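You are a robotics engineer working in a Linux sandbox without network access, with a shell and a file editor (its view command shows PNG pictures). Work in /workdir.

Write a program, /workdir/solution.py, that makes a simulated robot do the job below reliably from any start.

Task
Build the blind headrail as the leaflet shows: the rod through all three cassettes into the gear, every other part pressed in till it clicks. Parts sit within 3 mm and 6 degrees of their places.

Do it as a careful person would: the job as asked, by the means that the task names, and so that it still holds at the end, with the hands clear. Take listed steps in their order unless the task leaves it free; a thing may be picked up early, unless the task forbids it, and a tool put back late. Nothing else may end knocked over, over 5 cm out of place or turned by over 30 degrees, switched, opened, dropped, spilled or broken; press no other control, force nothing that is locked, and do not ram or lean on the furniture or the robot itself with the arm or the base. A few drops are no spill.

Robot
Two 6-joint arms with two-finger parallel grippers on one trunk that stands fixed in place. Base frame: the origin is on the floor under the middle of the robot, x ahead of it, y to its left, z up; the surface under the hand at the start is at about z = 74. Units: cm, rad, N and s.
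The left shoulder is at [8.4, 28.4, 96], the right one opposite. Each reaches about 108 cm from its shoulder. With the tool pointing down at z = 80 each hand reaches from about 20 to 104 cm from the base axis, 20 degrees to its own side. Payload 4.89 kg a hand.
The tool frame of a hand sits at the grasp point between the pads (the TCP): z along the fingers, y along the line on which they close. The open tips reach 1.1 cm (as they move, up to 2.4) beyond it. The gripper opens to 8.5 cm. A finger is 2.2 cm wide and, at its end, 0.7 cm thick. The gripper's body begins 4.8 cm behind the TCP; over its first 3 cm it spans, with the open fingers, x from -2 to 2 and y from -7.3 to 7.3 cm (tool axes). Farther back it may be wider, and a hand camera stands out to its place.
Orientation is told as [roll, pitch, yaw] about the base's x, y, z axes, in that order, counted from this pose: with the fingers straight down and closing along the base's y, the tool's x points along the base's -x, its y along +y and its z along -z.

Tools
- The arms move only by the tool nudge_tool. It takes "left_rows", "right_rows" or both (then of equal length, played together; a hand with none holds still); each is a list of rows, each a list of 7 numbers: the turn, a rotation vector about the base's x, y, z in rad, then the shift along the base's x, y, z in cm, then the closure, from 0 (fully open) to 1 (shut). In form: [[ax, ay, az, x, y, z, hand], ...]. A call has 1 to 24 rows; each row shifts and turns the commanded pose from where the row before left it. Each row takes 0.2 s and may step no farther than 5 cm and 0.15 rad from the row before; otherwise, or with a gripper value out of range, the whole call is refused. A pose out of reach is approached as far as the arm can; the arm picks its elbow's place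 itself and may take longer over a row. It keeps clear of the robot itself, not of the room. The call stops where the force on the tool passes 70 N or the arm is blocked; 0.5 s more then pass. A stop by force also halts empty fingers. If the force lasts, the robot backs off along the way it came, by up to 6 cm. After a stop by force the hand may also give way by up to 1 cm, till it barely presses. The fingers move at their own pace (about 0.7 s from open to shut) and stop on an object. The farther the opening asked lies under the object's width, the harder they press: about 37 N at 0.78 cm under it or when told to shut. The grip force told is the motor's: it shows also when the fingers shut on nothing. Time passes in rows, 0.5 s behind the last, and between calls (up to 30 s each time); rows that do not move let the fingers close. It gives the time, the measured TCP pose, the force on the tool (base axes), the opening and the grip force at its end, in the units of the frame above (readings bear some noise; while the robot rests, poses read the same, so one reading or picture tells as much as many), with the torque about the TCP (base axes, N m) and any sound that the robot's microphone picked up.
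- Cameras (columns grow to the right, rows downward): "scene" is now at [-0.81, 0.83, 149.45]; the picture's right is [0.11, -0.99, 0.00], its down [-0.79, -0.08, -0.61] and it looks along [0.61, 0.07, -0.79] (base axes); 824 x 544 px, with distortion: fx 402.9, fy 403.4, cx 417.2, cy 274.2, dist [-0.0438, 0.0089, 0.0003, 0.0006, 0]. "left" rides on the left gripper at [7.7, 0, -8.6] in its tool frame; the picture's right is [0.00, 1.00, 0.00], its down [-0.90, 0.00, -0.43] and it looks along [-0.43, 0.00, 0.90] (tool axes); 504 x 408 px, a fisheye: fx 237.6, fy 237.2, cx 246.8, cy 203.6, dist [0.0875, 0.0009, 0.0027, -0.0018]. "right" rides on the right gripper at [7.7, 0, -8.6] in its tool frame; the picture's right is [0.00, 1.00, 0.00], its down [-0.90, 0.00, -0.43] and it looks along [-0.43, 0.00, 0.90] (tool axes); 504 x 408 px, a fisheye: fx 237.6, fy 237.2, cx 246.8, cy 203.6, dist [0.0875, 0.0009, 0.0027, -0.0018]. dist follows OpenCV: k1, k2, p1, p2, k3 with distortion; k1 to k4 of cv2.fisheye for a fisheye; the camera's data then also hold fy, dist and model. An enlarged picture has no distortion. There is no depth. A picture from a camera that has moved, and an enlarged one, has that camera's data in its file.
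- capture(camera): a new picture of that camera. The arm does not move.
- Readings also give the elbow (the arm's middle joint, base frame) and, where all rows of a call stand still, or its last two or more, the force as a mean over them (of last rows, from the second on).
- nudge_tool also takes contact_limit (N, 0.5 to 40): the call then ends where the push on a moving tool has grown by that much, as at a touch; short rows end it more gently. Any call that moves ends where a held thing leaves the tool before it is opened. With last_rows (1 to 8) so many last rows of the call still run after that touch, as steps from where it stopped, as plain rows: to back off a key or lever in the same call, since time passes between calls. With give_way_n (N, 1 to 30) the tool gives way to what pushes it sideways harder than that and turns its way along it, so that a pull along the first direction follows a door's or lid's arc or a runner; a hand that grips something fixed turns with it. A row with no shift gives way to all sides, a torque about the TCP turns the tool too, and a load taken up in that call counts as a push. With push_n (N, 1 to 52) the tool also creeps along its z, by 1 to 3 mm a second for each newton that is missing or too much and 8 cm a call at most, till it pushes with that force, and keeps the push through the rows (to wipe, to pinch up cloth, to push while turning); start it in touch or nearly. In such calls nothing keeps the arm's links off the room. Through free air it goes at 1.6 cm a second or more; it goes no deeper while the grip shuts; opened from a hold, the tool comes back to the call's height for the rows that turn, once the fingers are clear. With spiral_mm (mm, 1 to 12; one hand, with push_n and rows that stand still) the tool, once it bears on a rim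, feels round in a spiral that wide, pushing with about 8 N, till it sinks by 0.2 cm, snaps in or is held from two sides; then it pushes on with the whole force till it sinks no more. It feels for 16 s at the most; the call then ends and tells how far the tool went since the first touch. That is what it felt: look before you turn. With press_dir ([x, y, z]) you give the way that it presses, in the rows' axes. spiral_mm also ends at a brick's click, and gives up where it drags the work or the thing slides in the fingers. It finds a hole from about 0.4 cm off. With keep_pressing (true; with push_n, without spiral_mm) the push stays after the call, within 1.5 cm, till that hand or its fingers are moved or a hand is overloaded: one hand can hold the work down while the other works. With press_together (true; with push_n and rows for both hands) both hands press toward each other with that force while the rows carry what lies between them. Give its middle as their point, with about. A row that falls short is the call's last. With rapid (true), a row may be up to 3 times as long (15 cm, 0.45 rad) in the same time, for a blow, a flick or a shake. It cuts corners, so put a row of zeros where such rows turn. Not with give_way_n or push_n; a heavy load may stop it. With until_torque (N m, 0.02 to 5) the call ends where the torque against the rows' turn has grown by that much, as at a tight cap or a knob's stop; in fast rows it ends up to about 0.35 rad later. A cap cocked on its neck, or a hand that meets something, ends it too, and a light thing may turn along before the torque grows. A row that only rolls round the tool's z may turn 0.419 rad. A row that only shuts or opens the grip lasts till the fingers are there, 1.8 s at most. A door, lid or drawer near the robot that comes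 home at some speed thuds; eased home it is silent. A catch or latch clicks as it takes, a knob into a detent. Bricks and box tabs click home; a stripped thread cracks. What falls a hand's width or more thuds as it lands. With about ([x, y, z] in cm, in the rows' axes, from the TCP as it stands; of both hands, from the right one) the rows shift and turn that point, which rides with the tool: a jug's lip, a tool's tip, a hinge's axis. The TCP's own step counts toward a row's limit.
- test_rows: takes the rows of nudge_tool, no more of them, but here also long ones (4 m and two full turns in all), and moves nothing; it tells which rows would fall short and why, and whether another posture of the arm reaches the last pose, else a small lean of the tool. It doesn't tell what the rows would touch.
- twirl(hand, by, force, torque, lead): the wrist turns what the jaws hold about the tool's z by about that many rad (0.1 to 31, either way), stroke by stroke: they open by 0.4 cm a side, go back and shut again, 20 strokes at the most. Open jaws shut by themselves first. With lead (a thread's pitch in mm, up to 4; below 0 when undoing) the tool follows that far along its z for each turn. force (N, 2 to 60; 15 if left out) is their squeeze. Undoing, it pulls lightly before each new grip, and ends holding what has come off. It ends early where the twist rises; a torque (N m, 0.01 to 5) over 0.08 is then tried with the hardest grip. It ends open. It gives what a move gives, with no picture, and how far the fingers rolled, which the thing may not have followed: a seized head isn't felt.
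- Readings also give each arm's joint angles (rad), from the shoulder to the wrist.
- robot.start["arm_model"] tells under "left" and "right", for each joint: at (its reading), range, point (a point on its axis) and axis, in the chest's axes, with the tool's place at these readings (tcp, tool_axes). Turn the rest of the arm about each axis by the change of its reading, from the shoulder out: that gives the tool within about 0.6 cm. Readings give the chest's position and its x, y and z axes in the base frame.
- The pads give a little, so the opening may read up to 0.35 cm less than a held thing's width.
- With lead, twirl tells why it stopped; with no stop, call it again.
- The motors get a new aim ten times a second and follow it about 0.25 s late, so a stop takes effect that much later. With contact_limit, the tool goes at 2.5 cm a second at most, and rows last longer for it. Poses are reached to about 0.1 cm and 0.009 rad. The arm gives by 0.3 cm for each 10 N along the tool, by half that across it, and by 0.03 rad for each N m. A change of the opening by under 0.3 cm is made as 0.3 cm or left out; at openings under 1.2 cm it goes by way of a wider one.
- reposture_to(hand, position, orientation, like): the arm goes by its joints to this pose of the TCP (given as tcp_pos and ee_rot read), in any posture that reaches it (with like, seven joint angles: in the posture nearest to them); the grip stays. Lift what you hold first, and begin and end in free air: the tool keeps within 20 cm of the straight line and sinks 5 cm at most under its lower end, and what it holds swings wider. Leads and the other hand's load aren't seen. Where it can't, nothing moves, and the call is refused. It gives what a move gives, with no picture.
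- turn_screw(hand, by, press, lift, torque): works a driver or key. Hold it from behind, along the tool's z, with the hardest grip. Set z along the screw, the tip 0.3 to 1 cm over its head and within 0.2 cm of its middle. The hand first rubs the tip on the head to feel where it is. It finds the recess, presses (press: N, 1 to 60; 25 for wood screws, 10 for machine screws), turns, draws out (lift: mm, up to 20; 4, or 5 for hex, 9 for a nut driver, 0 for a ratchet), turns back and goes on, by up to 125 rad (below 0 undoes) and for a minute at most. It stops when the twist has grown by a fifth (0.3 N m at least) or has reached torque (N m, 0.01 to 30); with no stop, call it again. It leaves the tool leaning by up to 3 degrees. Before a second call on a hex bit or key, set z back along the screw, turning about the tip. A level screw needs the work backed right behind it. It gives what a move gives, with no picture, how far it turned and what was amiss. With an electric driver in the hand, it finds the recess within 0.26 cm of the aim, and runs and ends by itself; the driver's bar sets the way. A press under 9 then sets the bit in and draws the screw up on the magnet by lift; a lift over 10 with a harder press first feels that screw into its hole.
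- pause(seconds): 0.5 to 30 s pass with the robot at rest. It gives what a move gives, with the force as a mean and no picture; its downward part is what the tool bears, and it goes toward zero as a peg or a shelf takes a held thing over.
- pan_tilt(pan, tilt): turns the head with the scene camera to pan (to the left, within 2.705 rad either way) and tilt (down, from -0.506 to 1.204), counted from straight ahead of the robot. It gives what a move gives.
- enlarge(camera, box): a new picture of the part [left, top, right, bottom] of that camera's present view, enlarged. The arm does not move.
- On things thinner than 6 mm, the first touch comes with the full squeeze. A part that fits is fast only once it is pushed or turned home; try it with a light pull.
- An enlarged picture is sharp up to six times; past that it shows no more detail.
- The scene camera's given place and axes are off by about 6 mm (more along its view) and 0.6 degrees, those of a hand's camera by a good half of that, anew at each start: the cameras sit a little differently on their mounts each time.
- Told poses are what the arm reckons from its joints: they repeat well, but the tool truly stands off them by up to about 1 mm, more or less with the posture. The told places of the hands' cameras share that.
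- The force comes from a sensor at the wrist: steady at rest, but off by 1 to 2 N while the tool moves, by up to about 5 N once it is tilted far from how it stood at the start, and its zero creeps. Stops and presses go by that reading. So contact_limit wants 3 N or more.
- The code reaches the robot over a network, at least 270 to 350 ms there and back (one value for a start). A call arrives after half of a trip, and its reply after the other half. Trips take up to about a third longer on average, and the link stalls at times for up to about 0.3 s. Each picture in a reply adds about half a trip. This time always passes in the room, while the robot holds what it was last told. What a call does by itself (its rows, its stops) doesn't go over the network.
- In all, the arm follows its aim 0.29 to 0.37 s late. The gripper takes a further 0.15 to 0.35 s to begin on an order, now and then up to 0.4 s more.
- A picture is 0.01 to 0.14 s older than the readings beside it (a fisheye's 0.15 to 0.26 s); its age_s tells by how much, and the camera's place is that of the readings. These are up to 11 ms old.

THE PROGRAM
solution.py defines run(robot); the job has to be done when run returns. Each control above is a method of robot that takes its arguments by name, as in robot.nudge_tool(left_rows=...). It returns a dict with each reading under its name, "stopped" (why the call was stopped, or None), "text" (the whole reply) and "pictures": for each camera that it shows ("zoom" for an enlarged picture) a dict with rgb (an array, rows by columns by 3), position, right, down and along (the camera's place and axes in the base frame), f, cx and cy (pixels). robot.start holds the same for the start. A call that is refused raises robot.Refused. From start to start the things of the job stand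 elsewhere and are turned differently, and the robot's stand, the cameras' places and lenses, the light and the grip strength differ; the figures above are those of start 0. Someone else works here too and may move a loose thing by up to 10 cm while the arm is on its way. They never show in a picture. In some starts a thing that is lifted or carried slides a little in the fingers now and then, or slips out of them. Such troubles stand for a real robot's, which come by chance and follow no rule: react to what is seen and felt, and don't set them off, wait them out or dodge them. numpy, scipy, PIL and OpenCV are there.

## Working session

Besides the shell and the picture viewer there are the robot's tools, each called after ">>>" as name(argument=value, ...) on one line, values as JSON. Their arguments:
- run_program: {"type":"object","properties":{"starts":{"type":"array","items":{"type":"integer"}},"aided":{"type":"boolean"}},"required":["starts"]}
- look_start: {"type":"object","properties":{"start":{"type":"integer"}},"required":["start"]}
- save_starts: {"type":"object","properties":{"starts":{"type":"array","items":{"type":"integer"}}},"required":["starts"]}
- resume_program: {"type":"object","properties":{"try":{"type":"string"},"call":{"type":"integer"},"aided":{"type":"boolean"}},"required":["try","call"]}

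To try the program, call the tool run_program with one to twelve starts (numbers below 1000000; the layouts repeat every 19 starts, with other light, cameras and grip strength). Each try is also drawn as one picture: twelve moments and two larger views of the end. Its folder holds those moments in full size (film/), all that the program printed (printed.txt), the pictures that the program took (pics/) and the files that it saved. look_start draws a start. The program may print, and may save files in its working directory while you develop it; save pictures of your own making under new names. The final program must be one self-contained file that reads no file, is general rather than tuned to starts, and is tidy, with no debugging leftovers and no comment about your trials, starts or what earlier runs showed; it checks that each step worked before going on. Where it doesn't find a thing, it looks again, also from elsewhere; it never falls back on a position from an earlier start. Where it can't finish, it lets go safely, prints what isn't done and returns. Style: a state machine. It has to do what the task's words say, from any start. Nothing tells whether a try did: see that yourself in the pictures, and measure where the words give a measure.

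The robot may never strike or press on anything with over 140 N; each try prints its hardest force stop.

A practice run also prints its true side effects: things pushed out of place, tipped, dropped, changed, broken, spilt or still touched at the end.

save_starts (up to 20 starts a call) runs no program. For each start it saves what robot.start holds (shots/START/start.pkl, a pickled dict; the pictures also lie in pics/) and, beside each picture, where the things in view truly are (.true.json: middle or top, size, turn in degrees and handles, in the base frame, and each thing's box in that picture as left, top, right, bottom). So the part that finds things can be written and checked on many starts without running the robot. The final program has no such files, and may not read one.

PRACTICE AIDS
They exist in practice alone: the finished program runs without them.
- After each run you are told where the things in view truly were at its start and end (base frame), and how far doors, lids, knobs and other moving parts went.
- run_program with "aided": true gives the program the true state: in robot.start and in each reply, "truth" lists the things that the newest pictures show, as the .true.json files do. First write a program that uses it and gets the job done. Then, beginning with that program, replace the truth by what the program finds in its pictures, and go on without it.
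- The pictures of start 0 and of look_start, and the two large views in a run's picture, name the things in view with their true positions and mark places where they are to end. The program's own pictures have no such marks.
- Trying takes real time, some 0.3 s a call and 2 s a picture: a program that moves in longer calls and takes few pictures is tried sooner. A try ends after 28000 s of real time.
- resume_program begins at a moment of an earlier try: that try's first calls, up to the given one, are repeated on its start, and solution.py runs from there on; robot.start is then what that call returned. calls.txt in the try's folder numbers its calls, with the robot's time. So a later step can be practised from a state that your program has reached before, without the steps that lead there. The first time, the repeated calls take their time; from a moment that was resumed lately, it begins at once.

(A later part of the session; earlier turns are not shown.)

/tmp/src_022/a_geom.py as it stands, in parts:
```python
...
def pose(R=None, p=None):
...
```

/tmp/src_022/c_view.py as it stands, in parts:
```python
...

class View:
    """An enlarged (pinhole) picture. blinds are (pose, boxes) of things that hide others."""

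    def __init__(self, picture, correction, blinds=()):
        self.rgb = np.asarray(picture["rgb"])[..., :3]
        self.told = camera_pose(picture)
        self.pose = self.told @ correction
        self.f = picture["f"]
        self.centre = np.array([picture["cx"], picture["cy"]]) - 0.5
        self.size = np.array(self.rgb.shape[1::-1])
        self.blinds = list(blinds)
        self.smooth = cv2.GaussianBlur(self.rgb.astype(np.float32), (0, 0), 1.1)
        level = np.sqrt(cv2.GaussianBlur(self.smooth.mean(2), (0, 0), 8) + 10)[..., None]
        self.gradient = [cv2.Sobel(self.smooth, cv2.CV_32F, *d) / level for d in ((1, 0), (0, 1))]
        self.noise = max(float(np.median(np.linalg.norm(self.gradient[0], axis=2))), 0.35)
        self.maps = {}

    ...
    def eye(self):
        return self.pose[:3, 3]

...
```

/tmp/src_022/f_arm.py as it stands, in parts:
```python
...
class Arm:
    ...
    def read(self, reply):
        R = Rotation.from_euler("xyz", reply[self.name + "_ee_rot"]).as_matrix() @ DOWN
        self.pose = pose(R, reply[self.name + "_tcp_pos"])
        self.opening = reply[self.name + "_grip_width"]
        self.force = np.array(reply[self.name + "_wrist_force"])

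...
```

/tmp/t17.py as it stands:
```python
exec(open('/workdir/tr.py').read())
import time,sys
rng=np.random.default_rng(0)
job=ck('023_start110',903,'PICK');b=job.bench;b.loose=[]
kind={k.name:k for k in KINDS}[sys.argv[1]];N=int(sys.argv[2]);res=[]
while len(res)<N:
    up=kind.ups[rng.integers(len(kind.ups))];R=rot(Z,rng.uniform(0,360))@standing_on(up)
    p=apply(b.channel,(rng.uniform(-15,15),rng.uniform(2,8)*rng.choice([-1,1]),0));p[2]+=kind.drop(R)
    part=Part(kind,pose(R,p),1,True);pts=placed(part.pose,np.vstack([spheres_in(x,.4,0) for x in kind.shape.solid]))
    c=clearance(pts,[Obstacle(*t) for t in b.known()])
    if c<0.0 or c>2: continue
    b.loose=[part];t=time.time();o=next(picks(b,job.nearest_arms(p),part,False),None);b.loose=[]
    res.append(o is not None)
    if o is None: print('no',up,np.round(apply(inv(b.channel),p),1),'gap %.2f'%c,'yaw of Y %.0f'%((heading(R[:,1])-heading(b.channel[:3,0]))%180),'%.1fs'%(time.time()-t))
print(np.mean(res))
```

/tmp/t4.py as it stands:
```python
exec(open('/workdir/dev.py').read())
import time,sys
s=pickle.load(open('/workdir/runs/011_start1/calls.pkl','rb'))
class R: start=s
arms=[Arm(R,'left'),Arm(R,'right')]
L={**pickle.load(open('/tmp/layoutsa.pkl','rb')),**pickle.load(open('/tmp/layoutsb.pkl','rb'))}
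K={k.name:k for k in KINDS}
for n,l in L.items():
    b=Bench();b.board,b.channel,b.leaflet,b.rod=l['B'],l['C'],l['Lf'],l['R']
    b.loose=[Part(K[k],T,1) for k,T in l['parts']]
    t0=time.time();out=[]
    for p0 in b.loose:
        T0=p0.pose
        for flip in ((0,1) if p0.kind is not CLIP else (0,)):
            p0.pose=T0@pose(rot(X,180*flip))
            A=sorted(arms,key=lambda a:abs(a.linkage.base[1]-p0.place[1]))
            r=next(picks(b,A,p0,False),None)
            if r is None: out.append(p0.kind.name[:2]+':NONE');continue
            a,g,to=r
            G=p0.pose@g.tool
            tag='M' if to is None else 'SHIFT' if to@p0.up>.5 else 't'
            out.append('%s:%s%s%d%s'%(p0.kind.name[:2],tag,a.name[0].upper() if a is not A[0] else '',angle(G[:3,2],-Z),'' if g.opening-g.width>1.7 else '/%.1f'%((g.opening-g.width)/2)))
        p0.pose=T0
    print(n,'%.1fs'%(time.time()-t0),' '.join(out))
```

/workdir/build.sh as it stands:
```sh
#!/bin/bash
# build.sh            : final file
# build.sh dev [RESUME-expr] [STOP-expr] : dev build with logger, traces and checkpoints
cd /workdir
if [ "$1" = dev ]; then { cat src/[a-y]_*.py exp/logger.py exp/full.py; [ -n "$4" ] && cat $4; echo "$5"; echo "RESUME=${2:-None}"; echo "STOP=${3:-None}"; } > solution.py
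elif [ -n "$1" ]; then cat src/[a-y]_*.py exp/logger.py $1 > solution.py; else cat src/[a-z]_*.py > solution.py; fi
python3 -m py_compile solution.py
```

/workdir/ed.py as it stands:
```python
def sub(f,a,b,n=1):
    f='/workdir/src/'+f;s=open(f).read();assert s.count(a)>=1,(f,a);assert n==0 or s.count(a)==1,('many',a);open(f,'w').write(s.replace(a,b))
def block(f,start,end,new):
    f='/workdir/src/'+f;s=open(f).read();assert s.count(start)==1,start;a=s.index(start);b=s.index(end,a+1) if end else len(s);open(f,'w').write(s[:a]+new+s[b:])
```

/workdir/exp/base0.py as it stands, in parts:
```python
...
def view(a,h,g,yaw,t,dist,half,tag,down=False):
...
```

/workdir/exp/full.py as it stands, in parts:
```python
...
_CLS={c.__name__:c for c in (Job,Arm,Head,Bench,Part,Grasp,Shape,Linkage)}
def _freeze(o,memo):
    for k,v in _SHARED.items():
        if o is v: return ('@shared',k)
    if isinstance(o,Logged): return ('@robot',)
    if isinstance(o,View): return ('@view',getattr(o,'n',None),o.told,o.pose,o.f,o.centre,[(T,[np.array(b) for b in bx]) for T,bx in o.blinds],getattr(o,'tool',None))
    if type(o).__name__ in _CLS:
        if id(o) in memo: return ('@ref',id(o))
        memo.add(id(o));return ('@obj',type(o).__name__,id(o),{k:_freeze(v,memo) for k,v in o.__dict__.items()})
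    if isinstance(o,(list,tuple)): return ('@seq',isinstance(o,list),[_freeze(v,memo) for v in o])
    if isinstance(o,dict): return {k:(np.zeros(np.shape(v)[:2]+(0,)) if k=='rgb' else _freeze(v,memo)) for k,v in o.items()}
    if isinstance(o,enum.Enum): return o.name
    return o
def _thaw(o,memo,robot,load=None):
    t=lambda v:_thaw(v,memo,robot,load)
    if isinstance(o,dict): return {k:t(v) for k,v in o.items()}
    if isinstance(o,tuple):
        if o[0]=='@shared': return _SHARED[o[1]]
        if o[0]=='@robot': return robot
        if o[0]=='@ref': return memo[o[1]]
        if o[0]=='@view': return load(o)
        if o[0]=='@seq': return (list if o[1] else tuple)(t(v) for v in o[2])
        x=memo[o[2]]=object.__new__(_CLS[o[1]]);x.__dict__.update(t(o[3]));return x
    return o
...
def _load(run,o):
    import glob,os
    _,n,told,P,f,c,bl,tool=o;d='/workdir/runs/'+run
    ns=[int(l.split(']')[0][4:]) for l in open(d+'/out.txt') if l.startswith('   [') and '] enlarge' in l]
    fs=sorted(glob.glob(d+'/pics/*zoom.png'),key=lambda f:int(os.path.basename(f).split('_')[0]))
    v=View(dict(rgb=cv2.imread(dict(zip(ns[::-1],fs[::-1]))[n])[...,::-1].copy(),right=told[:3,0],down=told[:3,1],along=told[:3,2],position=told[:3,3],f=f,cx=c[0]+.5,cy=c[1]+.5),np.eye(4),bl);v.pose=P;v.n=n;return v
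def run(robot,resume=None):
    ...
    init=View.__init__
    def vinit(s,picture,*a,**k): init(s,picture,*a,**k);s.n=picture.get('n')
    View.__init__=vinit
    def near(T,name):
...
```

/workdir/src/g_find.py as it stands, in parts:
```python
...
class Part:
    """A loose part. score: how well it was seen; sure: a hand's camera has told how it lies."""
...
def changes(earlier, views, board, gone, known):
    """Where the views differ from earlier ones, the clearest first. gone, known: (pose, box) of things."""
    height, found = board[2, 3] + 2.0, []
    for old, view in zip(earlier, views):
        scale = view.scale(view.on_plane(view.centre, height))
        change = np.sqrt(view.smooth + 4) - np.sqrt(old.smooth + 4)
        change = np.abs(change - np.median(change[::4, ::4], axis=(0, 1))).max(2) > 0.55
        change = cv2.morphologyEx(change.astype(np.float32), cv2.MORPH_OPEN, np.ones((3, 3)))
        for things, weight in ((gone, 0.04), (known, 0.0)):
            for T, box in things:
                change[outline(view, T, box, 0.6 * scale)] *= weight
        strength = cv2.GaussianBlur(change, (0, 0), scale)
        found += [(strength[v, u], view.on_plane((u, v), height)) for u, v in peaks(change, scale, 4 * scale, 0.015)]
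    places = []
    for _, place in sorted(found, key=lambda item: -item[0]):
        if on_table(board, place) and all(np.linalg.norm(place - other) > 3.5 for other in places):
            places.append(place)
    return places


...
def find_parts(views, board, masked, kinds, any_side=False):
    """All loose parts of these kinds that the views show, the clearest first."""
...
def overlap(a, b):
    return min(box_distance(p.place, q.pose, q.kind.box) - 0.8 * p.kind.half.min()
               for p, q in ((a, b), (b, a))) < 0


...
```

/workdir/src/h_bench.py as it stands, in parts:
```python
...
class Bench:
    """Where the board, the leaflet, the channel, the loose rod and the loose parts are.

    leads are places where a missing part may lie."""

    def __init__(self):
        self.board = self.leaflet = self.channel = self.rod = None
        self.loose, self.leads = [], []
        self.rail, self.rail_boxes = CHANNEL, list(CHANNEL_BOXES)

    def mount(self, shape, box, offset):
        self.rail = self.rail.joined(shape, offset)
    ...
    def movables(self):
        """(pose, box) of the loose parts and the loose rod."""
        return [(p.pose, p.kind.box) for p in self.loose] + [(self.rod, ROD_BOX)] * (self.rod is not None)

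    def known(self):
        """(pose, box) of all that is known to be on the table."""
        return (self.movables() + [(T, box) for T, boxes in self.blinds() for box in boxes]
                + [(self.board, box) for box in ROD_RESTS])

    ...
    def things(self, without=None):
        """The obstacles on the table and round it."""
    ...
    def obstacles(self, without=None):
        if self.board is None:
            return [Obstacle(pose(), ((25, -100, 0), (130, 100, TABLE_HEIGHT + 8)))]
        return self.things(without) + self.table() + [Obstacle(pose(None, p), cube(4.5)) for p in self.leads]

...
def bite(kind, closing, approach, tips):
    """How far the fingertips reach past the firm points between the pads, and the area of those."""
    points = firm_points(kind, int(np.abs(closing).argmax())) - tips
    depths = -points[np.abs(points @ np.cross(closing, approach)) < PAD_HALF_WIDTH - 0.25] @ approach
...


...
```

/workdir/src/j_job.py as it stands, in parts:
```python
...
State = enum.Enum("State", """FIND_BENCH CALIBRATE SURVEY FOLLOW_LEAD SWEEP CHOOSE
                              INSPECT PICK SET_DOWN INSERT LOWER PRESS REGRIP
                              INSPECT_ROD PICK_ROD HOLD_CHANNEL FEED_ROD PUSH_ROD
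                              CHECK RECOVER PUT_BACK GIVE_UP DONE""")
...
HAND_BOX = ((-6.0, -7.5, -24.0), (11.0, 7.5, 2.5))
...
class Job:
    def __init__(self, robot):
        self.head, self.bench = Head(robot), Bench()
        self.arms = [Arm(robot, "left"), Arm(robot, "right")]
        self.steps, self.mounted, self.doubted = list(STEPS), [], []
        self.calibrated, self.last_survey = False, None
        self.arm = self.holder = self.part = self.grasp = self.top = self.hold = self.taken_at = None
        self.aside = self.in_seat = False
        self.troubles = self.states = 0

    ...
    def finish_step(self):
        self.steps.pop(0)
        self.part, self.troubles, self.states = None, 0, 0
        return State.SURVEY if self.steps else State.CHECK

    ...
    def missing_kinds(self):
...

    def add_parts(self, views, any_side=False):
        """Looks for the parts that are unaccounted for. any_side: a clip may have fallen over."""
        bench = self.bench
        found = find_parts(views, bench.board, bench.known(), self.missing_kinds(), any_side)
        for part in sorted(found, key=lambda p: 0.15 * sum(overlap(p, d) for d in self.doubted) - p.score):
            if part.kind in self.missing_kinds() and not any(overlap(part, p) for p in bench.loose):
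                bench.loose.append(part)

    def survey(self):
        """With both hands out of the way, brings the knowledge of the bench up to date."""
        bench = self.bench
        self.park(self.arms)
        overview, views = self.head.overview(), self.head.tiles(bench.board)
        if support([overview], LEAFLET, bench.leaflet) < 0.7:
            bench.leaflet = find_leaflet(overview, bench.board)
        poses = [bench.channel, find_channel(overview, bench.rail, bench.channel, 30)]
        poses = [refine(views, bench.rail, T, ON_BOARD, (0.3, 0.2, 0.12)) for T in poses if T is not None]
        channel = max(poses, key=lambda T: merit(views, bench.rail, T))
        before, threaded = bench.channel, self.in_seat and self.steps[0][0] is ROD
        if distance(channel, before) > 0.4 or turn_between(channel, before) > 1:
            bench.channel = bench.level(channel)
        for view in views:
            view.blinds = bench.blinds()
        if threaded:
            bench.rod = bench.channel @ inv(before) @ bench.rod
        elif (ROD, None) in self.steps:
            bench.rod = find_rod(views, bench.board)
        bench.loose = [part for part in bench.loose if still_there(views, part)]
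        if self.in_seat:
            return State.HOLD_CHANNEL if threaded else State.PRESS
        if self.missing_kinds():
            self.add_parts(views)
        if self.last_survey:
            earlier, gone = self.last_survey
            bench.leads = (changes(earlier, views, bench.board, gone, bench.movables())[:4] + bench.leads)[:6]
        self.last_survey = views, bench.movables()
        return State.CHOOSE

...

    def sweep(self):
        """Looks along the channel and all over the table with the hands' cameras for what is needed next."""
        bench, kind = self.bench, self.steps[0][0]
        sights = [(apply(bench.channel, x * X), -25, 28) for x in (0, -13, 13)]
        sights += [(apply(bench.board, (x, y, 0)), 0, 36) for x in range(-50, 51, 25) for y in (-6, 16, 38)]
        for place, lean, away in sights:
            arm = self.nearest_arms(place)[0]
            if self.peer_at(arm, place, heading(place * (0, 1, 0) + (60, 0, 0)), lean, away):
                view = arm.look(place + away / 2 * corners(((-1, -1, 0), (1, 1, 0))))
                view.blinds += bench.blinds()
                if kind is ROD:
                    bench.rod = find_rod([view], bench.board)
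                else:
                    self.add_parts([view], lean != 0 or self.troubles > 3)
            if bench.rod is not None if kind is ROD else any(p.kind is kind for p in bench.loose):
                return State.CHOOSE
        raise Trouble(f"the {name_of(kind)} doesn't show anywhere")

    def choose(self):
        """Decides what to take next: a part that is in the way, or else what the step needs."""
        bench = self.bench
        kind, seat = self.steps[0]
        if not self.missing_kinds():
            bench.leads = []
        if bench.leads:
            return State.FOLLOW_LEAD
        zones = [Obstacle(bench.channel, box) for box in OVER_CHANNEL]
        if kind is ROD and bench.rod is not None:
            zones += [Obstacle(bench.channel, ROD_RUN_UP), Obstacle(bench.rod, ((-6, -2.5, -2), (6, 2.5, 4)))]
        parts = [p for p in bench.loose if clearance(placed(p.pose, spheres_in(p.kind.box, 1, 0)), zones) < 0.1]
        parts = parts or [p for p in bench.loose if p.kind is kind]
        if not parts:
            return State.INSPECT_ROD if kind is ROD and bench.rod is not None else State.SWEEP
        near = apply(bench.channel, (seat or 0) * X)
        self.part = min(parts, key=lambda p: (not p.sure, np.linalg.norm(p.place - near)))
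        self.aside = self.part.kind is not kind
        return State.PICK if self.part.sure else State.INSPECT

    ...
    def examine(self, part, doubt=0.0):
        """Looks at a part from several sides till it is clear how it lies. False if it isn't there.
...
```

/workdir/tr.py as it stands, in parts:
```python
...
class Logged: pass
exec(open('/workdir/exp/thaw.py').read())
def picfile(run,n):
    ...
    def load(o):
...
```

```bash
cd /workdir; cat > /tmp/e7.py <<'E'
exec(open('/workdir/ed.py').read())
sub('c_view.py','''class View:
''','''def smoothed(rgb):
    return cv2.GaussianBlur(rgb.astype(np.float32), (0, 0), 1.1)


class View:
''')
sub('c_view.py','self.smooth = cv2.GaussianBlur(self.rgb.astype(np.float32), (0, 0), 1.1)','self.smooth = smoothed(self.rgb)')
sub('g_find.py','np.sqrt(old.smooth + 4)','np.sqrt(smoothed(old) + 4)')
sub('g_find.py','"""Where the views differ from earlier ones, the clearest first. gone, known: (pose, box) of things."""','"""Where views differ from earlier pictures, the clearest first. gone, known: (pose, box) of things."""')
sub('j_job.py','''        self.calibrated, self.last_survey = False, None
''','''        self.calibrated, self.last_survey, self.leads = False, None, []
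''')
sub('j_job.py','''        self.part, self.troubles, self.states = None, 0, 0
''','''        self.part, self.leads, self.troubles, self.states = None, [], 0, 0
''')
block('j_job.py','    def add_parts(','    def survey','''    def hands(self):
        return [(arm.pose, HAND_BOX) for arm in self.arms]

    def add_parts(self, views, masked, least_score=0.2, any_side=False):
        """Looks for the parts that are unaccounted for. any_side: a clip may have fallen over."""
        bench = self.bench
        found = find_parts(views, bench.board, masked, self.missing_kinds(), any_side)
        for part in found:
            part.score -= 0.15 * sum(overlap(part, other) for other in self.doubted)
        for part in sorted(found, key=lambda p: -p.score):
            if (part.score > least_score and part.kind in self.missing_kinds()
                    and not any(overlap(part, other) for other in bench.loose)):
                bench.loose.append(part)

''')
block('j_job.py','''        if self.missing_kinds():
            self.add_parts(views)''','    def sweep','''        known = bench.movables() + self.hands()
        if self.last_survey and self.missing_kinds():
            earlier, gone = self.last_survey
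            self.leads = (changes(earlier, views, bench.board, gone, known)[:4] + self.leads)[:6]
        if self.missing_kinds():
            self.add_parts(views, bench.known() + self.hands(), 0.75 if self.leads else 0.2)
        self.last_survey = [view.rgb for view in views], bench.movables()
        return State.CHOOSE

    def follow_lead(self):
        """Looks closely at a place where the scene has changed since a part went missing."""
        for kind in self.missing_kinds():
            part = Part(kind, pose(None, self.leads[0]), 0.0)
            if self.examine(part, 1.5) and not any(overlap(part, other) for other in self.bench.loose):
                self.bench.loose.append(part)
                break
        self.leads.pop(0)
        return State.CHOOSE if self.leads or not self.missing_kinds() else State.SURVEY

''')
sub('j_job.py','self.add_parts([view], lean != 0 or self.troubles > 3)','self.add_parts([view], bench.known(), any_side=lean != 0 or self.troubles > 3)')
sub('j_job.py','''        if not self.missing_kinds():
            bench.leads = []
        if bench.leads:
''','''        bench.unclear = list(self.leads) if self.missing_kinds() else []
        if bench.unclear:
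''')
sub('h_bench.py','leads are places where a missing part may lie.','unclear are places where a missing part may lie.')
sub('h_bench.py','self.loose, self.leads = [], []','self.loose, self.unclear = [], []')
sub('h_bench.py','for p in self.leads]','for p in self.unclear]')
E
python3 /tmp/e7.py; grep -n "leads\|unclear" src/*.py
```

```text
src/h_bench.py:17:    unclear are places where a missing part may lie."""
src/h_bench.py:21:        self.loose, self.unclear = [], []
src/h_bench.py:75:        return self.things(without) + self.table() + [Obstacle(pose(None, p), cube(4.5)) for p in self.unclear]
src/j_job.py:26:        self.calibrated, self.last_survey, self.leads = False, None, []
src/j_job.py:47:        self.part, self.leads, self.troubles, self.states = None, [], 0, 0
src/j_job.py:202:            self.leads = (changes(earlier, views, bench.board, gone, known)[:4] + self.leads)[:6]
src/j_job.py:204:            self.add_parts(views, bench.known() + self.hands(), 0.75 if self.leads else 0.2)
src/j_job.py:211:            part = Part(kind, pose(None, self.leads[0]), 0.0)
src/j_job.py:215:        self.leads.pop(0)
src/j_job.py:216:        return State.CHOOSE if self.leads or not self.missing_kinds() else State.SURVEY
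src/j_job.py:240:        bench.unclear = list(self.leads) if self.missing_kinds() else []
src/j_job.py:241:        if bench.unclear:
```

```bash
cd /workdir; cat > /tmp/e8.py <<'E'
exec(open('/workdir/ed.py').read())
sub('j_job.py','''        return State.CHOOSE if self.leads or not self.missing_kinds() else State.SURVEY
''','''        if self.leads or not self.missing_kinds():
            return State.CHOOSE
        self.last_survey = None
        return State.SURVEY
''')
f='/workdir/exp/full.py';s=open(f).read()
s=s.replace("def _freeze(o,memo):\n","class _Tag(np.ndarray): pass\ndef _freeze(o,memo):\n    if isinstance(o,_Tag) and o.dtype==np.uint8 and o.ndim==3 and hasattr(o,'n'): return ('@rgb',o.n)\n")
s=s.replace("        if o[0]=='@view': return load(o)\n","        if o[0]=='@view': return load(o)\n        if o[0]=='@rgb': return load((0,o[1],np.eye(4),np.eye(4),1,(0,0),[],None)).rgb\n")
s=s.replace("s.n=picture.get('n')\n","s.n=picture.get('n');s.rgb=s.rgb.view(_Tag);s.rgb.n=s.n\n")
s=s.replace("np.eye(4),bl);v.pose=P;v.n=n;return v","np.eye(4),bl);v.pose=P;v.n=n;v.rgb.n=n;return v")
open(f,'w').write(s)
f='/workdir/exp/thaw.py';s=open(f).read()
s=s.replace("        if o[0]=='@view': return load(o)\n","        if o[0]=='@view': return load(o)\n        if o[0]=='@rgb': return load((0,o[1],np.eye(4),np.eye(4),1,(0,0),[],None)).rgb\n")
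open(f,'w').write(s)
E
python3 /tmp/e8.py; grep -c rgb exp/thaw.py; cat sum.py; for r in runs/023_start*; do grep -h "place_rod" $r/out.txt | cut -c1-170; done; grep -h '^   \[' runs/023_start100/out.txt | grep -o ' g [0-9.]*' | awk '$2>5{print int($2)}' | sort -n | uniq -c | tr '\n' ';'
```

```text
2
import sys,re,glob
AB=dict(FIND_BENCH='FB',CALIBRATE='CAL',SURVEY='sv',SWEEP='SWEEP',CHOOSE='',INSPECT='i',PICK='p',SET_DOWN='d',INSERT='in',LOWER='lo',PRESS='pr',REGRIP='REGRIP',PICK_ROD='PR',HOLD_CHANNEL='HC',FEED_ROD='FR',PUSH_ROD='PU',CHECK='CHECK',RECOVER='REC',PUT_BACK='BACK',GIVE_UP='GIVEUP')
for pat in sys.argv[1:]:
  for d in sorted(glob.glob('/workdir/runs/%s*'%pat)):
    out=[];last=None
    try: L=open(d+'/out.txt').read().split('\n')
    except OSError: print(d,'no log');continue
    for l in L:
        if l.startswith('=='):
            w=l.split()
            if len(w)>8 and w[8]!=last: last=w[8];out.append('|'+last[:4]+':')
            a=AB.get(w[1],w[1])
            if a: out.append(a+(w[3] if a.isupper() else ''))
        elif l.startswith('PRINT'): out.append('<<%s>>'%l[6:130])
        elif l.startswith('END'): out.append(l)
    print(d.split('/')[-1],' '.join(out))
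  > place_rod 0.9s [50.72 -5.02 76.3 ] x[ 0.01 -1.    0.  ] z[0. 0. 1.] sup 0.78 TRUE d=[ 0.02 -0.02  0.  ] yaw -90.0 tilt 0
  > place_rod 0.8s [51.34 -9.29 75.15] x[ 0.24 -0.97  0.  ] z[0. 0. 1.] sup 0.79 TRUE d=[-0.06  0.01  0.05] yaw -76.0 tilt 0
  > place_rod 1.0s [50.75 -4.99 76.31] x[ 0. -1.  0.] z[0. 0. 1.] sup 0.80 TRUE d=[-0.05  0.01  0.01] yaw -90.0 tilt 0
  > place_rod 0.8s [51.59 -5.6  75.8 ] x[ 0.24  0.97 -0.03] z[0.01 0.03 1.  ] sup 0.81 TRUE d=[-0.11 -0.   -0.1 ] yaw -104.0 tilt 3
  > place_rod 0.8s [50.83  0.03 76.3 ] x[-0. -1.  0.] z[0. 0. 1.] sup 0.83 TRUE d=[0.03 0.03 0.  ] yaw -90.0 tilt 0
  > place_rod 0.9s [ 61.26 -14.64  78.52] x[-0.08  0.97  0.22] z[ 0.02 -0.22  0.98] sup 0.75 TRUE d=[-0.04 -0.04 -0.18] yaw -85.0 tilt 12
  > place_rod 0.9s [35.89  0.02 76.3 ] x[-0.01 -1.    0.  ] z[0. 0. 1.] sup 0.81 TRUE d=[0.09 0.02 0.  ] yaw -90.0 tilt 0
  > place_rod 0.9s [ 46.2  -28.7   75.15] x[0.02 1.   0.  ] z[0. 0. 1.] sup 0.84 TRUE d=[ 0.1   0.   -0.35] yaw -91.0 tilt 1
  > place_rod 0.9s [ 46.18 -28.77  75.15] x[0.03 1.   0.  ] z[0. 0. 1.] sup 0.80 TRUE d=[ 0.08  0.03 -0.35] yaw -91.0 tilt 1
  > place_rod 0.9s [40.86 10.03 76.3 ] x[-0.01 -1.    0.  ] z[0. 0. 1.] sup 0.80 TRUE d=[0.06 0.03 0.  ] yaw -90.0 tilt 0
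  > place_rod 0.8s [40.9   7.48 75.15] x[ 0.24 -0.97  0.  ] z[0. 0. 1.] sup 0.81 TRUE d=[0.   0.08 0.05] yaw -76.0 tilt 0
      3 33;     12 36;     22 37;      7 38;      1 43;     18 44;     64 45;    121 46;
```

```bash
cd /workdir; python3 sum.py 023_start10[0-9] | cut -c1-900 | grep -n "" | sed -n '4p;5p;7p;10p'; for r in runs/023_start*; do grep -l "46.2  -28.7" $r/out.txt; done
```

```text
4:023_start103 |gear: FB0 CAL7 sv i p d p d p in <<INSERT: TEST DROP>> REC116 sv
5:023_start104 |gear: FB0 CAL7 sv i p d p in <<INSERT: TEST DROP>> REC95
7:023_start106 |gear: FB0 CAL7 sv i p d p in lo pr
10:023_start109 |gear: FB0 CAL7 sv i p d i p d p in <<INSERT: TEST DROP>> REC122 sv
runs/023_start108/out.txt
```

```bash
cd /workdir; python3 sum.py 023_start108 | cut -c1-1800;  grep -v '^   \[' runs/023_start108/out.txt | cut -c1-190 | grep -A16 "46.2  -28.7"
```

```text
023_start108 |gear: FB0 CAL7 sv i p d p in <<INSERT: the left hand was stopped on its way: stopped in row 5 (left hand): the held thing left the tool; the commanded pose>> REC89 sv i p d p in <<INSERT: TEST DROP>> REC137 sv i p d p in lo pr |cass: sv i <<INSPECT: no cassette shows where one was seen>> REC231 sv i p d p in <<INSERT: TEST DROP>> REC279 sv i p d <<SET_DOWN: the right hand was stopped on its way: stopped in row 10 (right hand): the held thing left the tool; the commanded>> REC311 sv i p d <<SET_DOWN: the left hand was stopped on its way: stopped in row 8 (left hand): the held thing left the tool; the commanded po>> REC341 sv i p d p d p in lo pr sv i p d p in <<INSERT: TEST DROP>> REC484 sv i p d p d p in <<INSERT: the left hand was stopped on its way: stopped in row 7 (left hand): the held thing left the tool; the commanded pose>> REC546 sv i p in lo pr sv i p d p in <<INSERT: TEST DROP>> REC650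 sv FOLLOW_LEAD663 p d p in lo pr |rod: sv i p d INSPECT_ROD754 PR760 HC771 FR778 <<FEED_ROD: TEST DROP>> REC788 sv INSPECT_ROD805 PR811 <<PICK_ROD: the right hand was stopped on its way: stopped in row 2 (right hand): the held thing left the tool; the commanded >> REC822 sv INSPECT_ROD835 PR841 HC852 FR858 PU876 |plug: sv p d p in <<INSERT: TEST DROP>> REC938 sv i p d p in <<INSERT: the right hand was stopped on its way: stopped in row 7 (right hand): the held thing left the tool; the commanded po>> REC996 sv i p in lo pr |clip: sv i p d p in <<INSERT: TEST DROP>> REC1100 sv FOLLOW_LEAD1113 p d p d p d p d p <<PICK: the left hand was stopped: stopped in row 5 (left hand): the held thing left the tool; the commanded pose is now the m>> REC1192 sv FOLLOW_LEAD1205 FOLLOW_LEAD1214 p d p <<PICK: the right hand was stopped: stopped in row 5 (right hand): the held thing l
  > place_rod 0.9s [ 46.2  -28.7   75.15] x[0.02 1.   0.  ] z[0. 0. 1.] sup 0.84 TRUE d=[ 0.1   0.   -0.35] yaw -91.0 tilt 1
== PICK_ROD call 811 t 1858.7 real 3158 rod 
  > find_again 0.1s rod sup 0.86 moved [-0.02  0.   -0.  ] 0.3deg TRUE d=[ 0.09  0.   -0.35] yaw -91.0 tilt 1
PRINT PICK_ROD: the right hand was stopped on its way: stopped in row 2 (right hand): the held thing left the tool; the commanded pose is now the measured one
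== RECOVER call 822 t 1886.3 real 3178 rod 
== SURVEY call 826 t 1894.9 real 3184 rod 
  > find_rod 0.2s TRUE d=[-0.49  0.45  0.8 ] yaw -91.0 tilt 1
  > changes 0.3s [[(25.9), (-44.0)], [(28.4), (-40.4)]]
== CHOOSE call 835 t 1899.6 real 3199 rod 
== INSPECT_ROD call 835 t 1899.6 real 3199 rod 
  > place_rod 0.9s [ 46.18 -28.77  75.15] x[0.03 1.   0.  ] z[0. 0. 1.] sup 0.80 TRUE d=[ 0.08  0.03 -0.35] yaw -91.0 tilt 1
== PICK_ROD call 841 t 1917.4 real 3208 rod 
  > find_again 0.1s rod sup 0.86 moved [-0.04  0.   -0.  ] 0.3deg TRUE d=[ 0.04  0.03 -0.35] yaw -91.0 tilt 1
== HOLD_CHANNEL call 852 t 1944.7 real 3227 rod 
  > find_rail 0.3s sup 0.86 marks 0.71 moved [-0.05  0.04  0.03] 0.71deg TRUE d=[ 0.06 -0.01  0.03] yaw -91.0 tilt 0
== FEED_ROD call 858 t 1959.7 real 3243 rod 
  > find_rail 0.2s sup 0.94 marks 0.68 moved [ 0.14 -0.02  0.07] -0.84deg TRUE d=[ 0.2  -0.02  0.07] yaw -91.0 tilt 0
```

```bash
cd /workdir
./build.sh dev None 'lambda job,st: job.troubles>7' exp/drops.py 'SEED=0;P_DROP=0.7'; python3 /tmp/t4.py 2>&1 | tail -8; df -h /workdir | tail -1; du -sh runs
```

```text
11 4.3s cl:M14 ca:t51 ca:t24 ca:t37 ca:t38 ca:t38 ca:t37 cl:M0 ge:t26 ge:SHIFT14 pl:t44 pl:SHIFT7
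12 4.4s cl:M0 ca:SHIFT8 ca:t35 ca:t30 ca:t46 ge:t52 ge:tR45 cl:M14 ca:t38 ca:SHIFT0 pl:t29 pl:t38
13 5.5s ca:t37 ca:SHIFTL19 pl:t31 pl:SHIFT0 ca:t37 ca:SHIFT19 ca:t37 ca:t38 cl:M0 cl:SHIFT4 ge:t38 ge:t31
14 5.1s pl:t31 pl:tL45 ca:SHIFT0 ca:tL45/0.5 ge:t38 ge:t31/0.5 ca:t38 ca:t37 ca:t31 ca:t30 cl:M0 cl:M0
15 8.6s pl:t37 pl:t38 ca:t37 ca:t38 cl:SHIFT6 ca:t37 ca:t38 ca:t31 ca:SHIFT9 ge:t32 ge:SHIFT8 cl:M10
16 4.8s pl:t38 pl:t37 ca:tL38 ca:t37 ca:SHIFT15 ca:t23 cl:M4 ca:t38 ca:SHIFT0 cl:SHIFT0 ge:t45 ge:SHIFT6
17 7.1s ca:t32 ca:t29 ca:t37 ca:t31 pl:SHIFT0 pl:SHIFT0 cl:M0/0.3 ge:t38 ge:SHIFT7 ca:tL30 ca:t38 cl:M15
18 3.9s ca:t37 ca:t38 pl:t30 pl:t31 cl:M2 ca:t37 ca:tL38 ge:t37 ge:t39 cl:M0 ca:SHIFT0 ca:tL38
/dev/vda        252G  5.4G   76G   7% /
3.9G	runs
```

>>> run_program(starts=[101,102,103,105,107,108,110], aided=true)

```text
start 101: the program ran to its end; ended at 1875 s after 968 calls; force stops 0; side effects: none; picture: runs/024_start101/film.png
truly, at the start (base frame, cm): drive rod middle [50.8, -5.0, 76.3], turned -90.0 degrees; winder gear middle [67.6, 21.8, 76.5], turned 52.0 degrees; cord cassette middle [75.5, 3.4, 76.3], turned 14.0 degrees; cord cassette middle [67.9, -31.2, 76.3], turned -12.0 degrees; cord cassette middle [78.8, -33.2, 75.9], turned -24.0 degrees; end plug middle [58.7, -34.8, 75.8], turned -140.0 degrees; mounting clip middle [82.5, 10.1, 74.8], turned -65.0 degrees; mounting clip middle [42.9, 5.6, 75.2], turned -85.0 degrees; headrail channel middle [61.3, -2.0, 76.6], turned -90.0 degrees; headrail work board middle [60.3, -8.0, 75.0], turned -90.0 degrees
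truly, at the end (base frame, cm): drive rod middle [61.4, -0.7, 76.8], turned -90.0 degrees; winder gear middle [61.4, 16.1, 77.5], turned -90.0 degrees; cord cassette middle [61.4, 9.5, 77.3], turned 90.0 degrees; cord cassette middle [61.3, -1.7, 77.3], turned 90.0 degrees; cord cassette middle [61.3, -12.9, 77.3], turned -90.0 degrees; end plug middle [61.2, -18.8, 77.4], turned 90.0 degrees; mounting clip middle [61.3, -7.3, 77.5], turned -90.0 degrees; mounting clip middle [61.4, 3.9, 77.5], turned -90.0 degrees
INSERT: TEST DROP
INSERT: the left hand was stopped on its way: stopped in row 4 (left hand): the held thing left the tool; the commanded pose is now the measured one
INSERT: TEST DROP
PICK_ROD: TEST DROP
PICK_ROD: the right hand was stopped on its way: stopped in row 7 (right hand): the held thing left the tool; the commanded pose is now the measured one
SET_DOWN: the right hand was stopped: it fell short
INSERT: TEST DROP
INSERT: TEST DROP
The headrail is built.

start 102: the program ran to its end; ended at 1472 s after 805 calls; force stops 0; side effects: none; picture: runs/024_start102/film.png
truly, at the start (base frame, cm): drive rod middle [50.8, 0.0, 76.3], turned -90.0 degrees; winder gear middle [77.2, 5.9, 76.3], turned -152.0 degrees; cord cassette middle [42.8, -10.3, 76.0], turned -124.0 degrees; cord cassette middle [72.6, -13.6, 76.3], turned -171.0 degrees; cord cassette middle [57.5, -31.6, 76.3], turned 21.0 degrees; end plug middle [41.0, -1.7, 74.9], turned 133.0 degrees; mounting clip middle [71.8, 35.7, 75.7], turned 59.0 degrees; mounting clip middle [56.8, 25.1, 75.7], turned -53.0 degrees; headrail channel middle [61.3, 3.0, 76.6], turned -90.0 degrees; headrail work board middle [60.3, -3.0, 75.0], turned -90.0 degrees
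truly, at the end (base frame, cm): drive rod middle [61.2, 4.0, 76.8], turned -90.0 degrees; winder gear middle [61.4, 20.8, 77.5], turned -90.0 degrees; cord cassette middle [61.2, 3.0, 77.3], turned 90.0 degrees; cord cassette middle [61.3, 14.2, 77.3], turned 90.0 degrees; cord cassette middle [61.2, -8.2, 77.3], turned -90.0 degrees; end plug middle [61.1, -14.0, 77.4], turned 90.0 degrees; mounting clip middle [61.2, -2.6, 77.5], turned 90.0 degrees; mounting clip middle [61.3, 8.6, 77.5], turned 89.0 degrees
INSERT: TEST DROP
INSPECT: no cassette shows where one was seen
INSERT: TEST DROP
PICK_ROD: TEST DROP
INSERT: TEST DROP
The headrail is built.

start 103: the program ran to its end; ended at 2440 s after 1130 calls; force stops 0; side effects: none; picture: runs/024_start103/film.png
truly, at the start (base frame, cm): drive rod middle [45.8, 10.0, 76.3], turned -90.0 degrees; winder gear middle [41.6, 41.3, 76.5], turned -75.0 degrees; cord cassette middle [74.2, -30.3, 75.9], turned -46.0 degrees; cord cassette middle [63.7, -0.5, 76.3], turned -27.0 degrees; cord cassette middle [75.7, -10.2, 75.4], turned 147.0 degrees; end plug middle [60.6, -12.9, 75.8], turned 133.0 degrees; mounting clip middle [51.6, 49.0, 75.7], turned 68.0 degrees; mounting clip middle [47.6, 30.3, 75.7], turned 98.0 degrees; headrail work board middle [55.3, 7.0, 75.0], turned -90.0 degrees; headrail channel middle [56.3, 13.0, 76.6], turned -90.0 degrees
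truly, at the end (base frame, cm): drive rod middle [56.6, 14.2, 76.8], turned -90.0 degrees; winder gear middle [56.5, 30.8, 77.5], turned -90.0 degrees; cord cassette middle [56.7, 1.8, 77.3], turned 90.0 degrees; cord cassette middle [56.6, 24.2, 77.3], turned -90.0 degrees; cord cassette middle [56.6, 13.0, 77.3], turned 90.0 degrees; end plug middle [56.7, -4.0, 77.3], turned 90.0 degrees; mounting clip middle [57.4, 5.7, 78.8], turned -112.0 degrees; mounting clip middle [56.6, 18.6, 77.5], turned 90.0 degrees; headrail channel middle [56.6, 13.0, 76.6], turned -90.0 degrees; headrail work board middle [55.3, 7.0, 75.0], turned -90.0 degrees; headrail leaflet middle [94.5, 9.1, 87.3], turned -99.0 degrees
INSERT: TEST DROP
INSERT: TEST DROP
INSERT: TEST DROP
PICK_ROD: TEST DROP
INSPECT: no plug shows where one was seen
INSERT: TEST DROP
INSERT: TEST DROP
INSPECT: no clip shows where one was seen
INSPECT: no clip shows where one was seen
PICK: the hand can't get at the clip
PICK: the hand can't get at the clip
INSPECT: no clip shows where one was seen
INSPECT: no clip shows where one was seen
INSPECT: no clip shows where one was seen

start 105: the program ran to its end; ended at 2222 s after 1182 calls; force stops 0; side effects: none; picture: runs/024_start105/film.png
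truly, at the start (base frame, cm): drive rod middle [50.8, 0.0, 76.3], turned -90.0 degrees; winder gear middle [51.3, 23.8, 76.5], turned -49.0 degrees; cord cassette middle [70.9, -5.8, 76.3], turned -145.0 degrees; cord cassette middle [79.5, -41.2, 75.9], turned 152.0 degrees; cord cassette middle [53.5, -24.2, 76.3], turned 27.0 degrees; end plug middle [64.0, -27.1, 75.8], turned 24.0 degrees; mounting clip middle [55.9, 11.3, 75.7], turned 134.0 degrees; mounting clip middle [43.2, 16.9, 75.2], turned -41.0 degrees; headrail channel middle [61.3, 3.0, 76.6], turned -90.0 degrees; headrail work board middle [60.3, -3.0, 75.0], turned -90.0 degrees
truly, at the end (base frame, cm): drive rod middle [61.5, 4.7, 76.8], turned -90.0 degrees; winder gear middle [61.5, 21.4, 77.5], turned -90.0 degrees; cord cassette middle [61.5, 14.9, 77.3], turned 90.0 degrees; cord cassette middle [61.5, -7.5, 77.3], turned 90.0 degrees; cord cassette middle [61.5, 3.7, 77.3], turned -90.0 degrees; end plug middle [61.5, -13.4, 77.4], turned 90.0 degrees; mounting clip middle [61.5, 9.3, 77.5], turned 90.0 degrees; mounting clip middle [61.5, -1.9, 77.5], turned -90.0 degrees
INSERT: TEST DROP
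INSERT: the right hand was stopped on its way: stopped in row 11 (right hand): the held thing left the tool; the commanded pose is now the measured one
INSERT: TEST DROP
SET_DOWN: the right hand was stopped on its way: stopped in row 10 (right hand): the held thing left the tool; the commanded pose is now the measured one
PICK_ROD: the right hand was stopped on its way: stopped in row 9 (right hand): the held thing left the tool; the commanded pose is now the measured one
PICK_ROD: the right hand was stopped: stopped in row 6 (right hand): the held thing left the tool; the commanded pose is now the measured one
FEED_ROD: TEST DROP
INSERT: the right hand was stopped on its way: stopped in row 5 (right hand): the held thing left the tool; the commanded pose is now the measured one
INSERT: TEST DROP
INSERT: TEST DROP
PICK: the hand can't get at the clip
INSERT: TEST DROP
PICK: the left hand was stopped: stopped in row 8 (left hand): the held thing left the tool; the commanded pose is now the measured one
The headrail is built.

start 107: the program ran to its end; ended at 1577 s after 881 calls; force stops 0; side effects: none; picture: runs/024_start107/film.png
truly, at the start (base frame, cm): drive rod middle [55.8, 10.0, 76.3], turned -90.0 degrees; winder gear middle [48.1, 32.0, 76.1], turned 169.0 degrees; cord cassette middle [84.3, -6.5, 75.9], turned 154.0 degrees; cord cassette middle [80.8, -27.5, 76.3], turned -50.0 degrees; cord cassette middle [75.8, -38.1, 75.9], turned -143.0 degrees; end plug middle [47.9, -29.5, 75.4], turned -180.0 degrees; mounting clip middle [82.8, 41.2, 75.2], turned -110.0 degrees; mounting clip middle [92.3, 46.0, 74.8], turned 89.0 degrees; headrail channel middle [66.3, 13.0, 76.6], turned -90.0 degrees; headrail work board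 middle [65.3, 7.0, 75.0], turned -90.0 degrees
truly, at the end (base frame, cm): drive rod middle [55.8, 10.0, 76.3], turned -90.0 degrees; winder gear middle [66.4, 31.0, 77.5], turned -90.0 degrees; cord cassette middle [85.3, -4.9, 76.1], turned 90.0 degrees; cord cassette middle [80.8, -27.5, 76.3], turned -50.0 degrees; cord cassette middle [75.8, -38.1, 75.9], turned -143.0 degrees; end plug middle [47.8, -29.5, 75.4], turned -180.0 degrees; mounting clip middle [82.8, 41.2, 75.2], turned -110.0 degrees; mounting clip middle [92.3, 46.0, 74.8], turned 89.0 degrees
INSERT: TEST DROP
SET_DOWN: the left hand was stopped on its way: stopped in row 22 (left hand): the held thing left the tool; the commanded pose is now the measured one
INSPECT: no gear shows where one was seen
INSERT: the hand finds no way to the cassette's seat
INSERT: the hand finds no way to the cassette's seat
INSERT: the hand finds no way to the cassette's seat
INSERT: the hand finds no way to the cassette's seat
INSERT: the hand finds no way to the cassette's seat
INSERT: the hand finds no way to the cassette's seat
INSERT: the hand finds no way to the cassette's seat
Not done: cassette, cassette, cassette, rod, plug, clip, clip.

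start 108: the program ran to its end; ended at 2386 s after 1107 calls; force stops 0; side effects: none; picture: runs/024_start108/film.png
truly, at the start (base frame, cm): drive rod middle [35.8, 0.0, 76.3], turned -90.0 degrees; winder gear middle [53.0, 8.7, 76.5], turned -88.0 degrees; cord cassette middle [46.3, -23.0, 76.3], turned -4.0 degrees; cord cassette middle [40.8, -42.5, 76.3], turned 101.0 degrees; cord cassette middle [32.1, -38.1, 76.3], turned 38.0 degrees; end plug middle [42.5, -17.3, 75.8], turned -86.0 degrees; mounting clip middle [52.6, -2.2, 75.7], turned 59.0 degrees; mounting clip middle [62.0, 19.3, 75.2], turned -11.0 degrees; headrail channel middle [46.3, 3.0, 76.6], turned -90.0 degrees; headrail work board middle [45.3, -3.0, 75.0], turned -90.0 degrees; headrail leaflet middle [83.5, -0.7, 87.3], turned -97.0 degrees
truly, at the end (base frame, cm): drive rod middle [35.8, 0.0, 76.3], turned -90.0 degrees; winder gear middle [46.8, 21.0, 77.5], turned -90.0 degrees; cord cassette middle [46.8, 14.5, 77.3], turned 90.0 degrees; cord cassette middle [46.1, -8.4, 80.1], turned -49.0 degrees; cord cassette middle [46.7, 3.3, 77.3], turned 90.0 degrees; end plug middle [42.5, -17.3, 75.8], turned -83.0 degrees; mounting clip middle [52.6, -2.2, 75.7], turned 59.0 degrees; mounting clip middle [62.0, 19.3, 75.2], turned -11.0 degrees
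INSERT: TEST DROP
INSERT: TEST DROP
INSERT: TEST DROP
SET_DOWN: the left hand was stopped on its way: stopped in row 5 (left hand): the held thing left the tool; the commanded pose is now the measured one
INSERT: TEST DROP
INSPECT: no cassette shows where one was seen
INSPECT: no cassette shows where one was seen
INSPECT: no cassette shows where one was seen
SWEEP: the cassette doesn't show anywhere
SWEEP: the cassette doesn't show anywhere
SWEEP: the cassette doesn't show anywhere
SWEEP: the cassette doesn't show anywhere

start 110: the program ran to its end; ended at 1743 s after 919 calls; force stops 0; side effects: none; picture: runs/024_start110/film.png
truly, at the start (base frame, cm): drive rod middle [40.8, 10.0, 76.3], turned -90.0 degrees; winder gear middle [38.1, 33.5, 76.5], turned 19.0 degrees; cord cassette middle [68.9, -4.3, 75.9], turned -54.0 degrees; cord cassette middle [64.8, -17.0, 76.3], turned 145.0 degrees; cord cassette middle [44.0, -21.0, 76.3], turned -1.0 degrees; end plug middle [54.1, -12.2, 75.8], turned -98.0 degrees; mounting clip middle [33.7, 23.3, 75.2], turned 16.0 degrees; mounting clip middle [68.1, 38.7, 75.2], turned 65.0 degrees; headrail leaflet middle [91.3, 12.4, 87.3], turned -93.0 degrees; headrail channel middle [51.3, 13.0, 76.6], turned -90.0 degrees; headrail work board middle [50.3, 7.0, 75.0], turned -90.0 degrees
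truly, at the end (base frame, cm): drive rod middle [51.7, 14.2, 76.8], turned -90.0 degrees; winder gear middle [51.7, 30.9, 77.5], turned -90.0 degrees; cord cassette middle [51.7, 24.4, 77.3], turned 90.0 degrees; cord cassette middle [51.7, 13.2, 77.3], turned 90.0 degrees; cord cassette middle [51.7, 2.0, 77.3], turned 90.0 degrees; end plug middle [51.7, -3.8, 77.5], turned 90.0 degrees; mounting clip middle [51.7, 18.8, 77.5], turned 90.0 degrees; mounting clip middle [51.7, 7.6, 77.5], turned 90.0 degrees; headrail channel middle [51.7, 13.2, 76.6], turned -90.0 degrees
INSERT: TEST DROP
INSERT: TEST DROP
PICK_ROD: TEST DROP
INSERT: TEST DROP
INSERT: TEST DROP
PICK: the hand can't get at the clip
The headrail is built.
```

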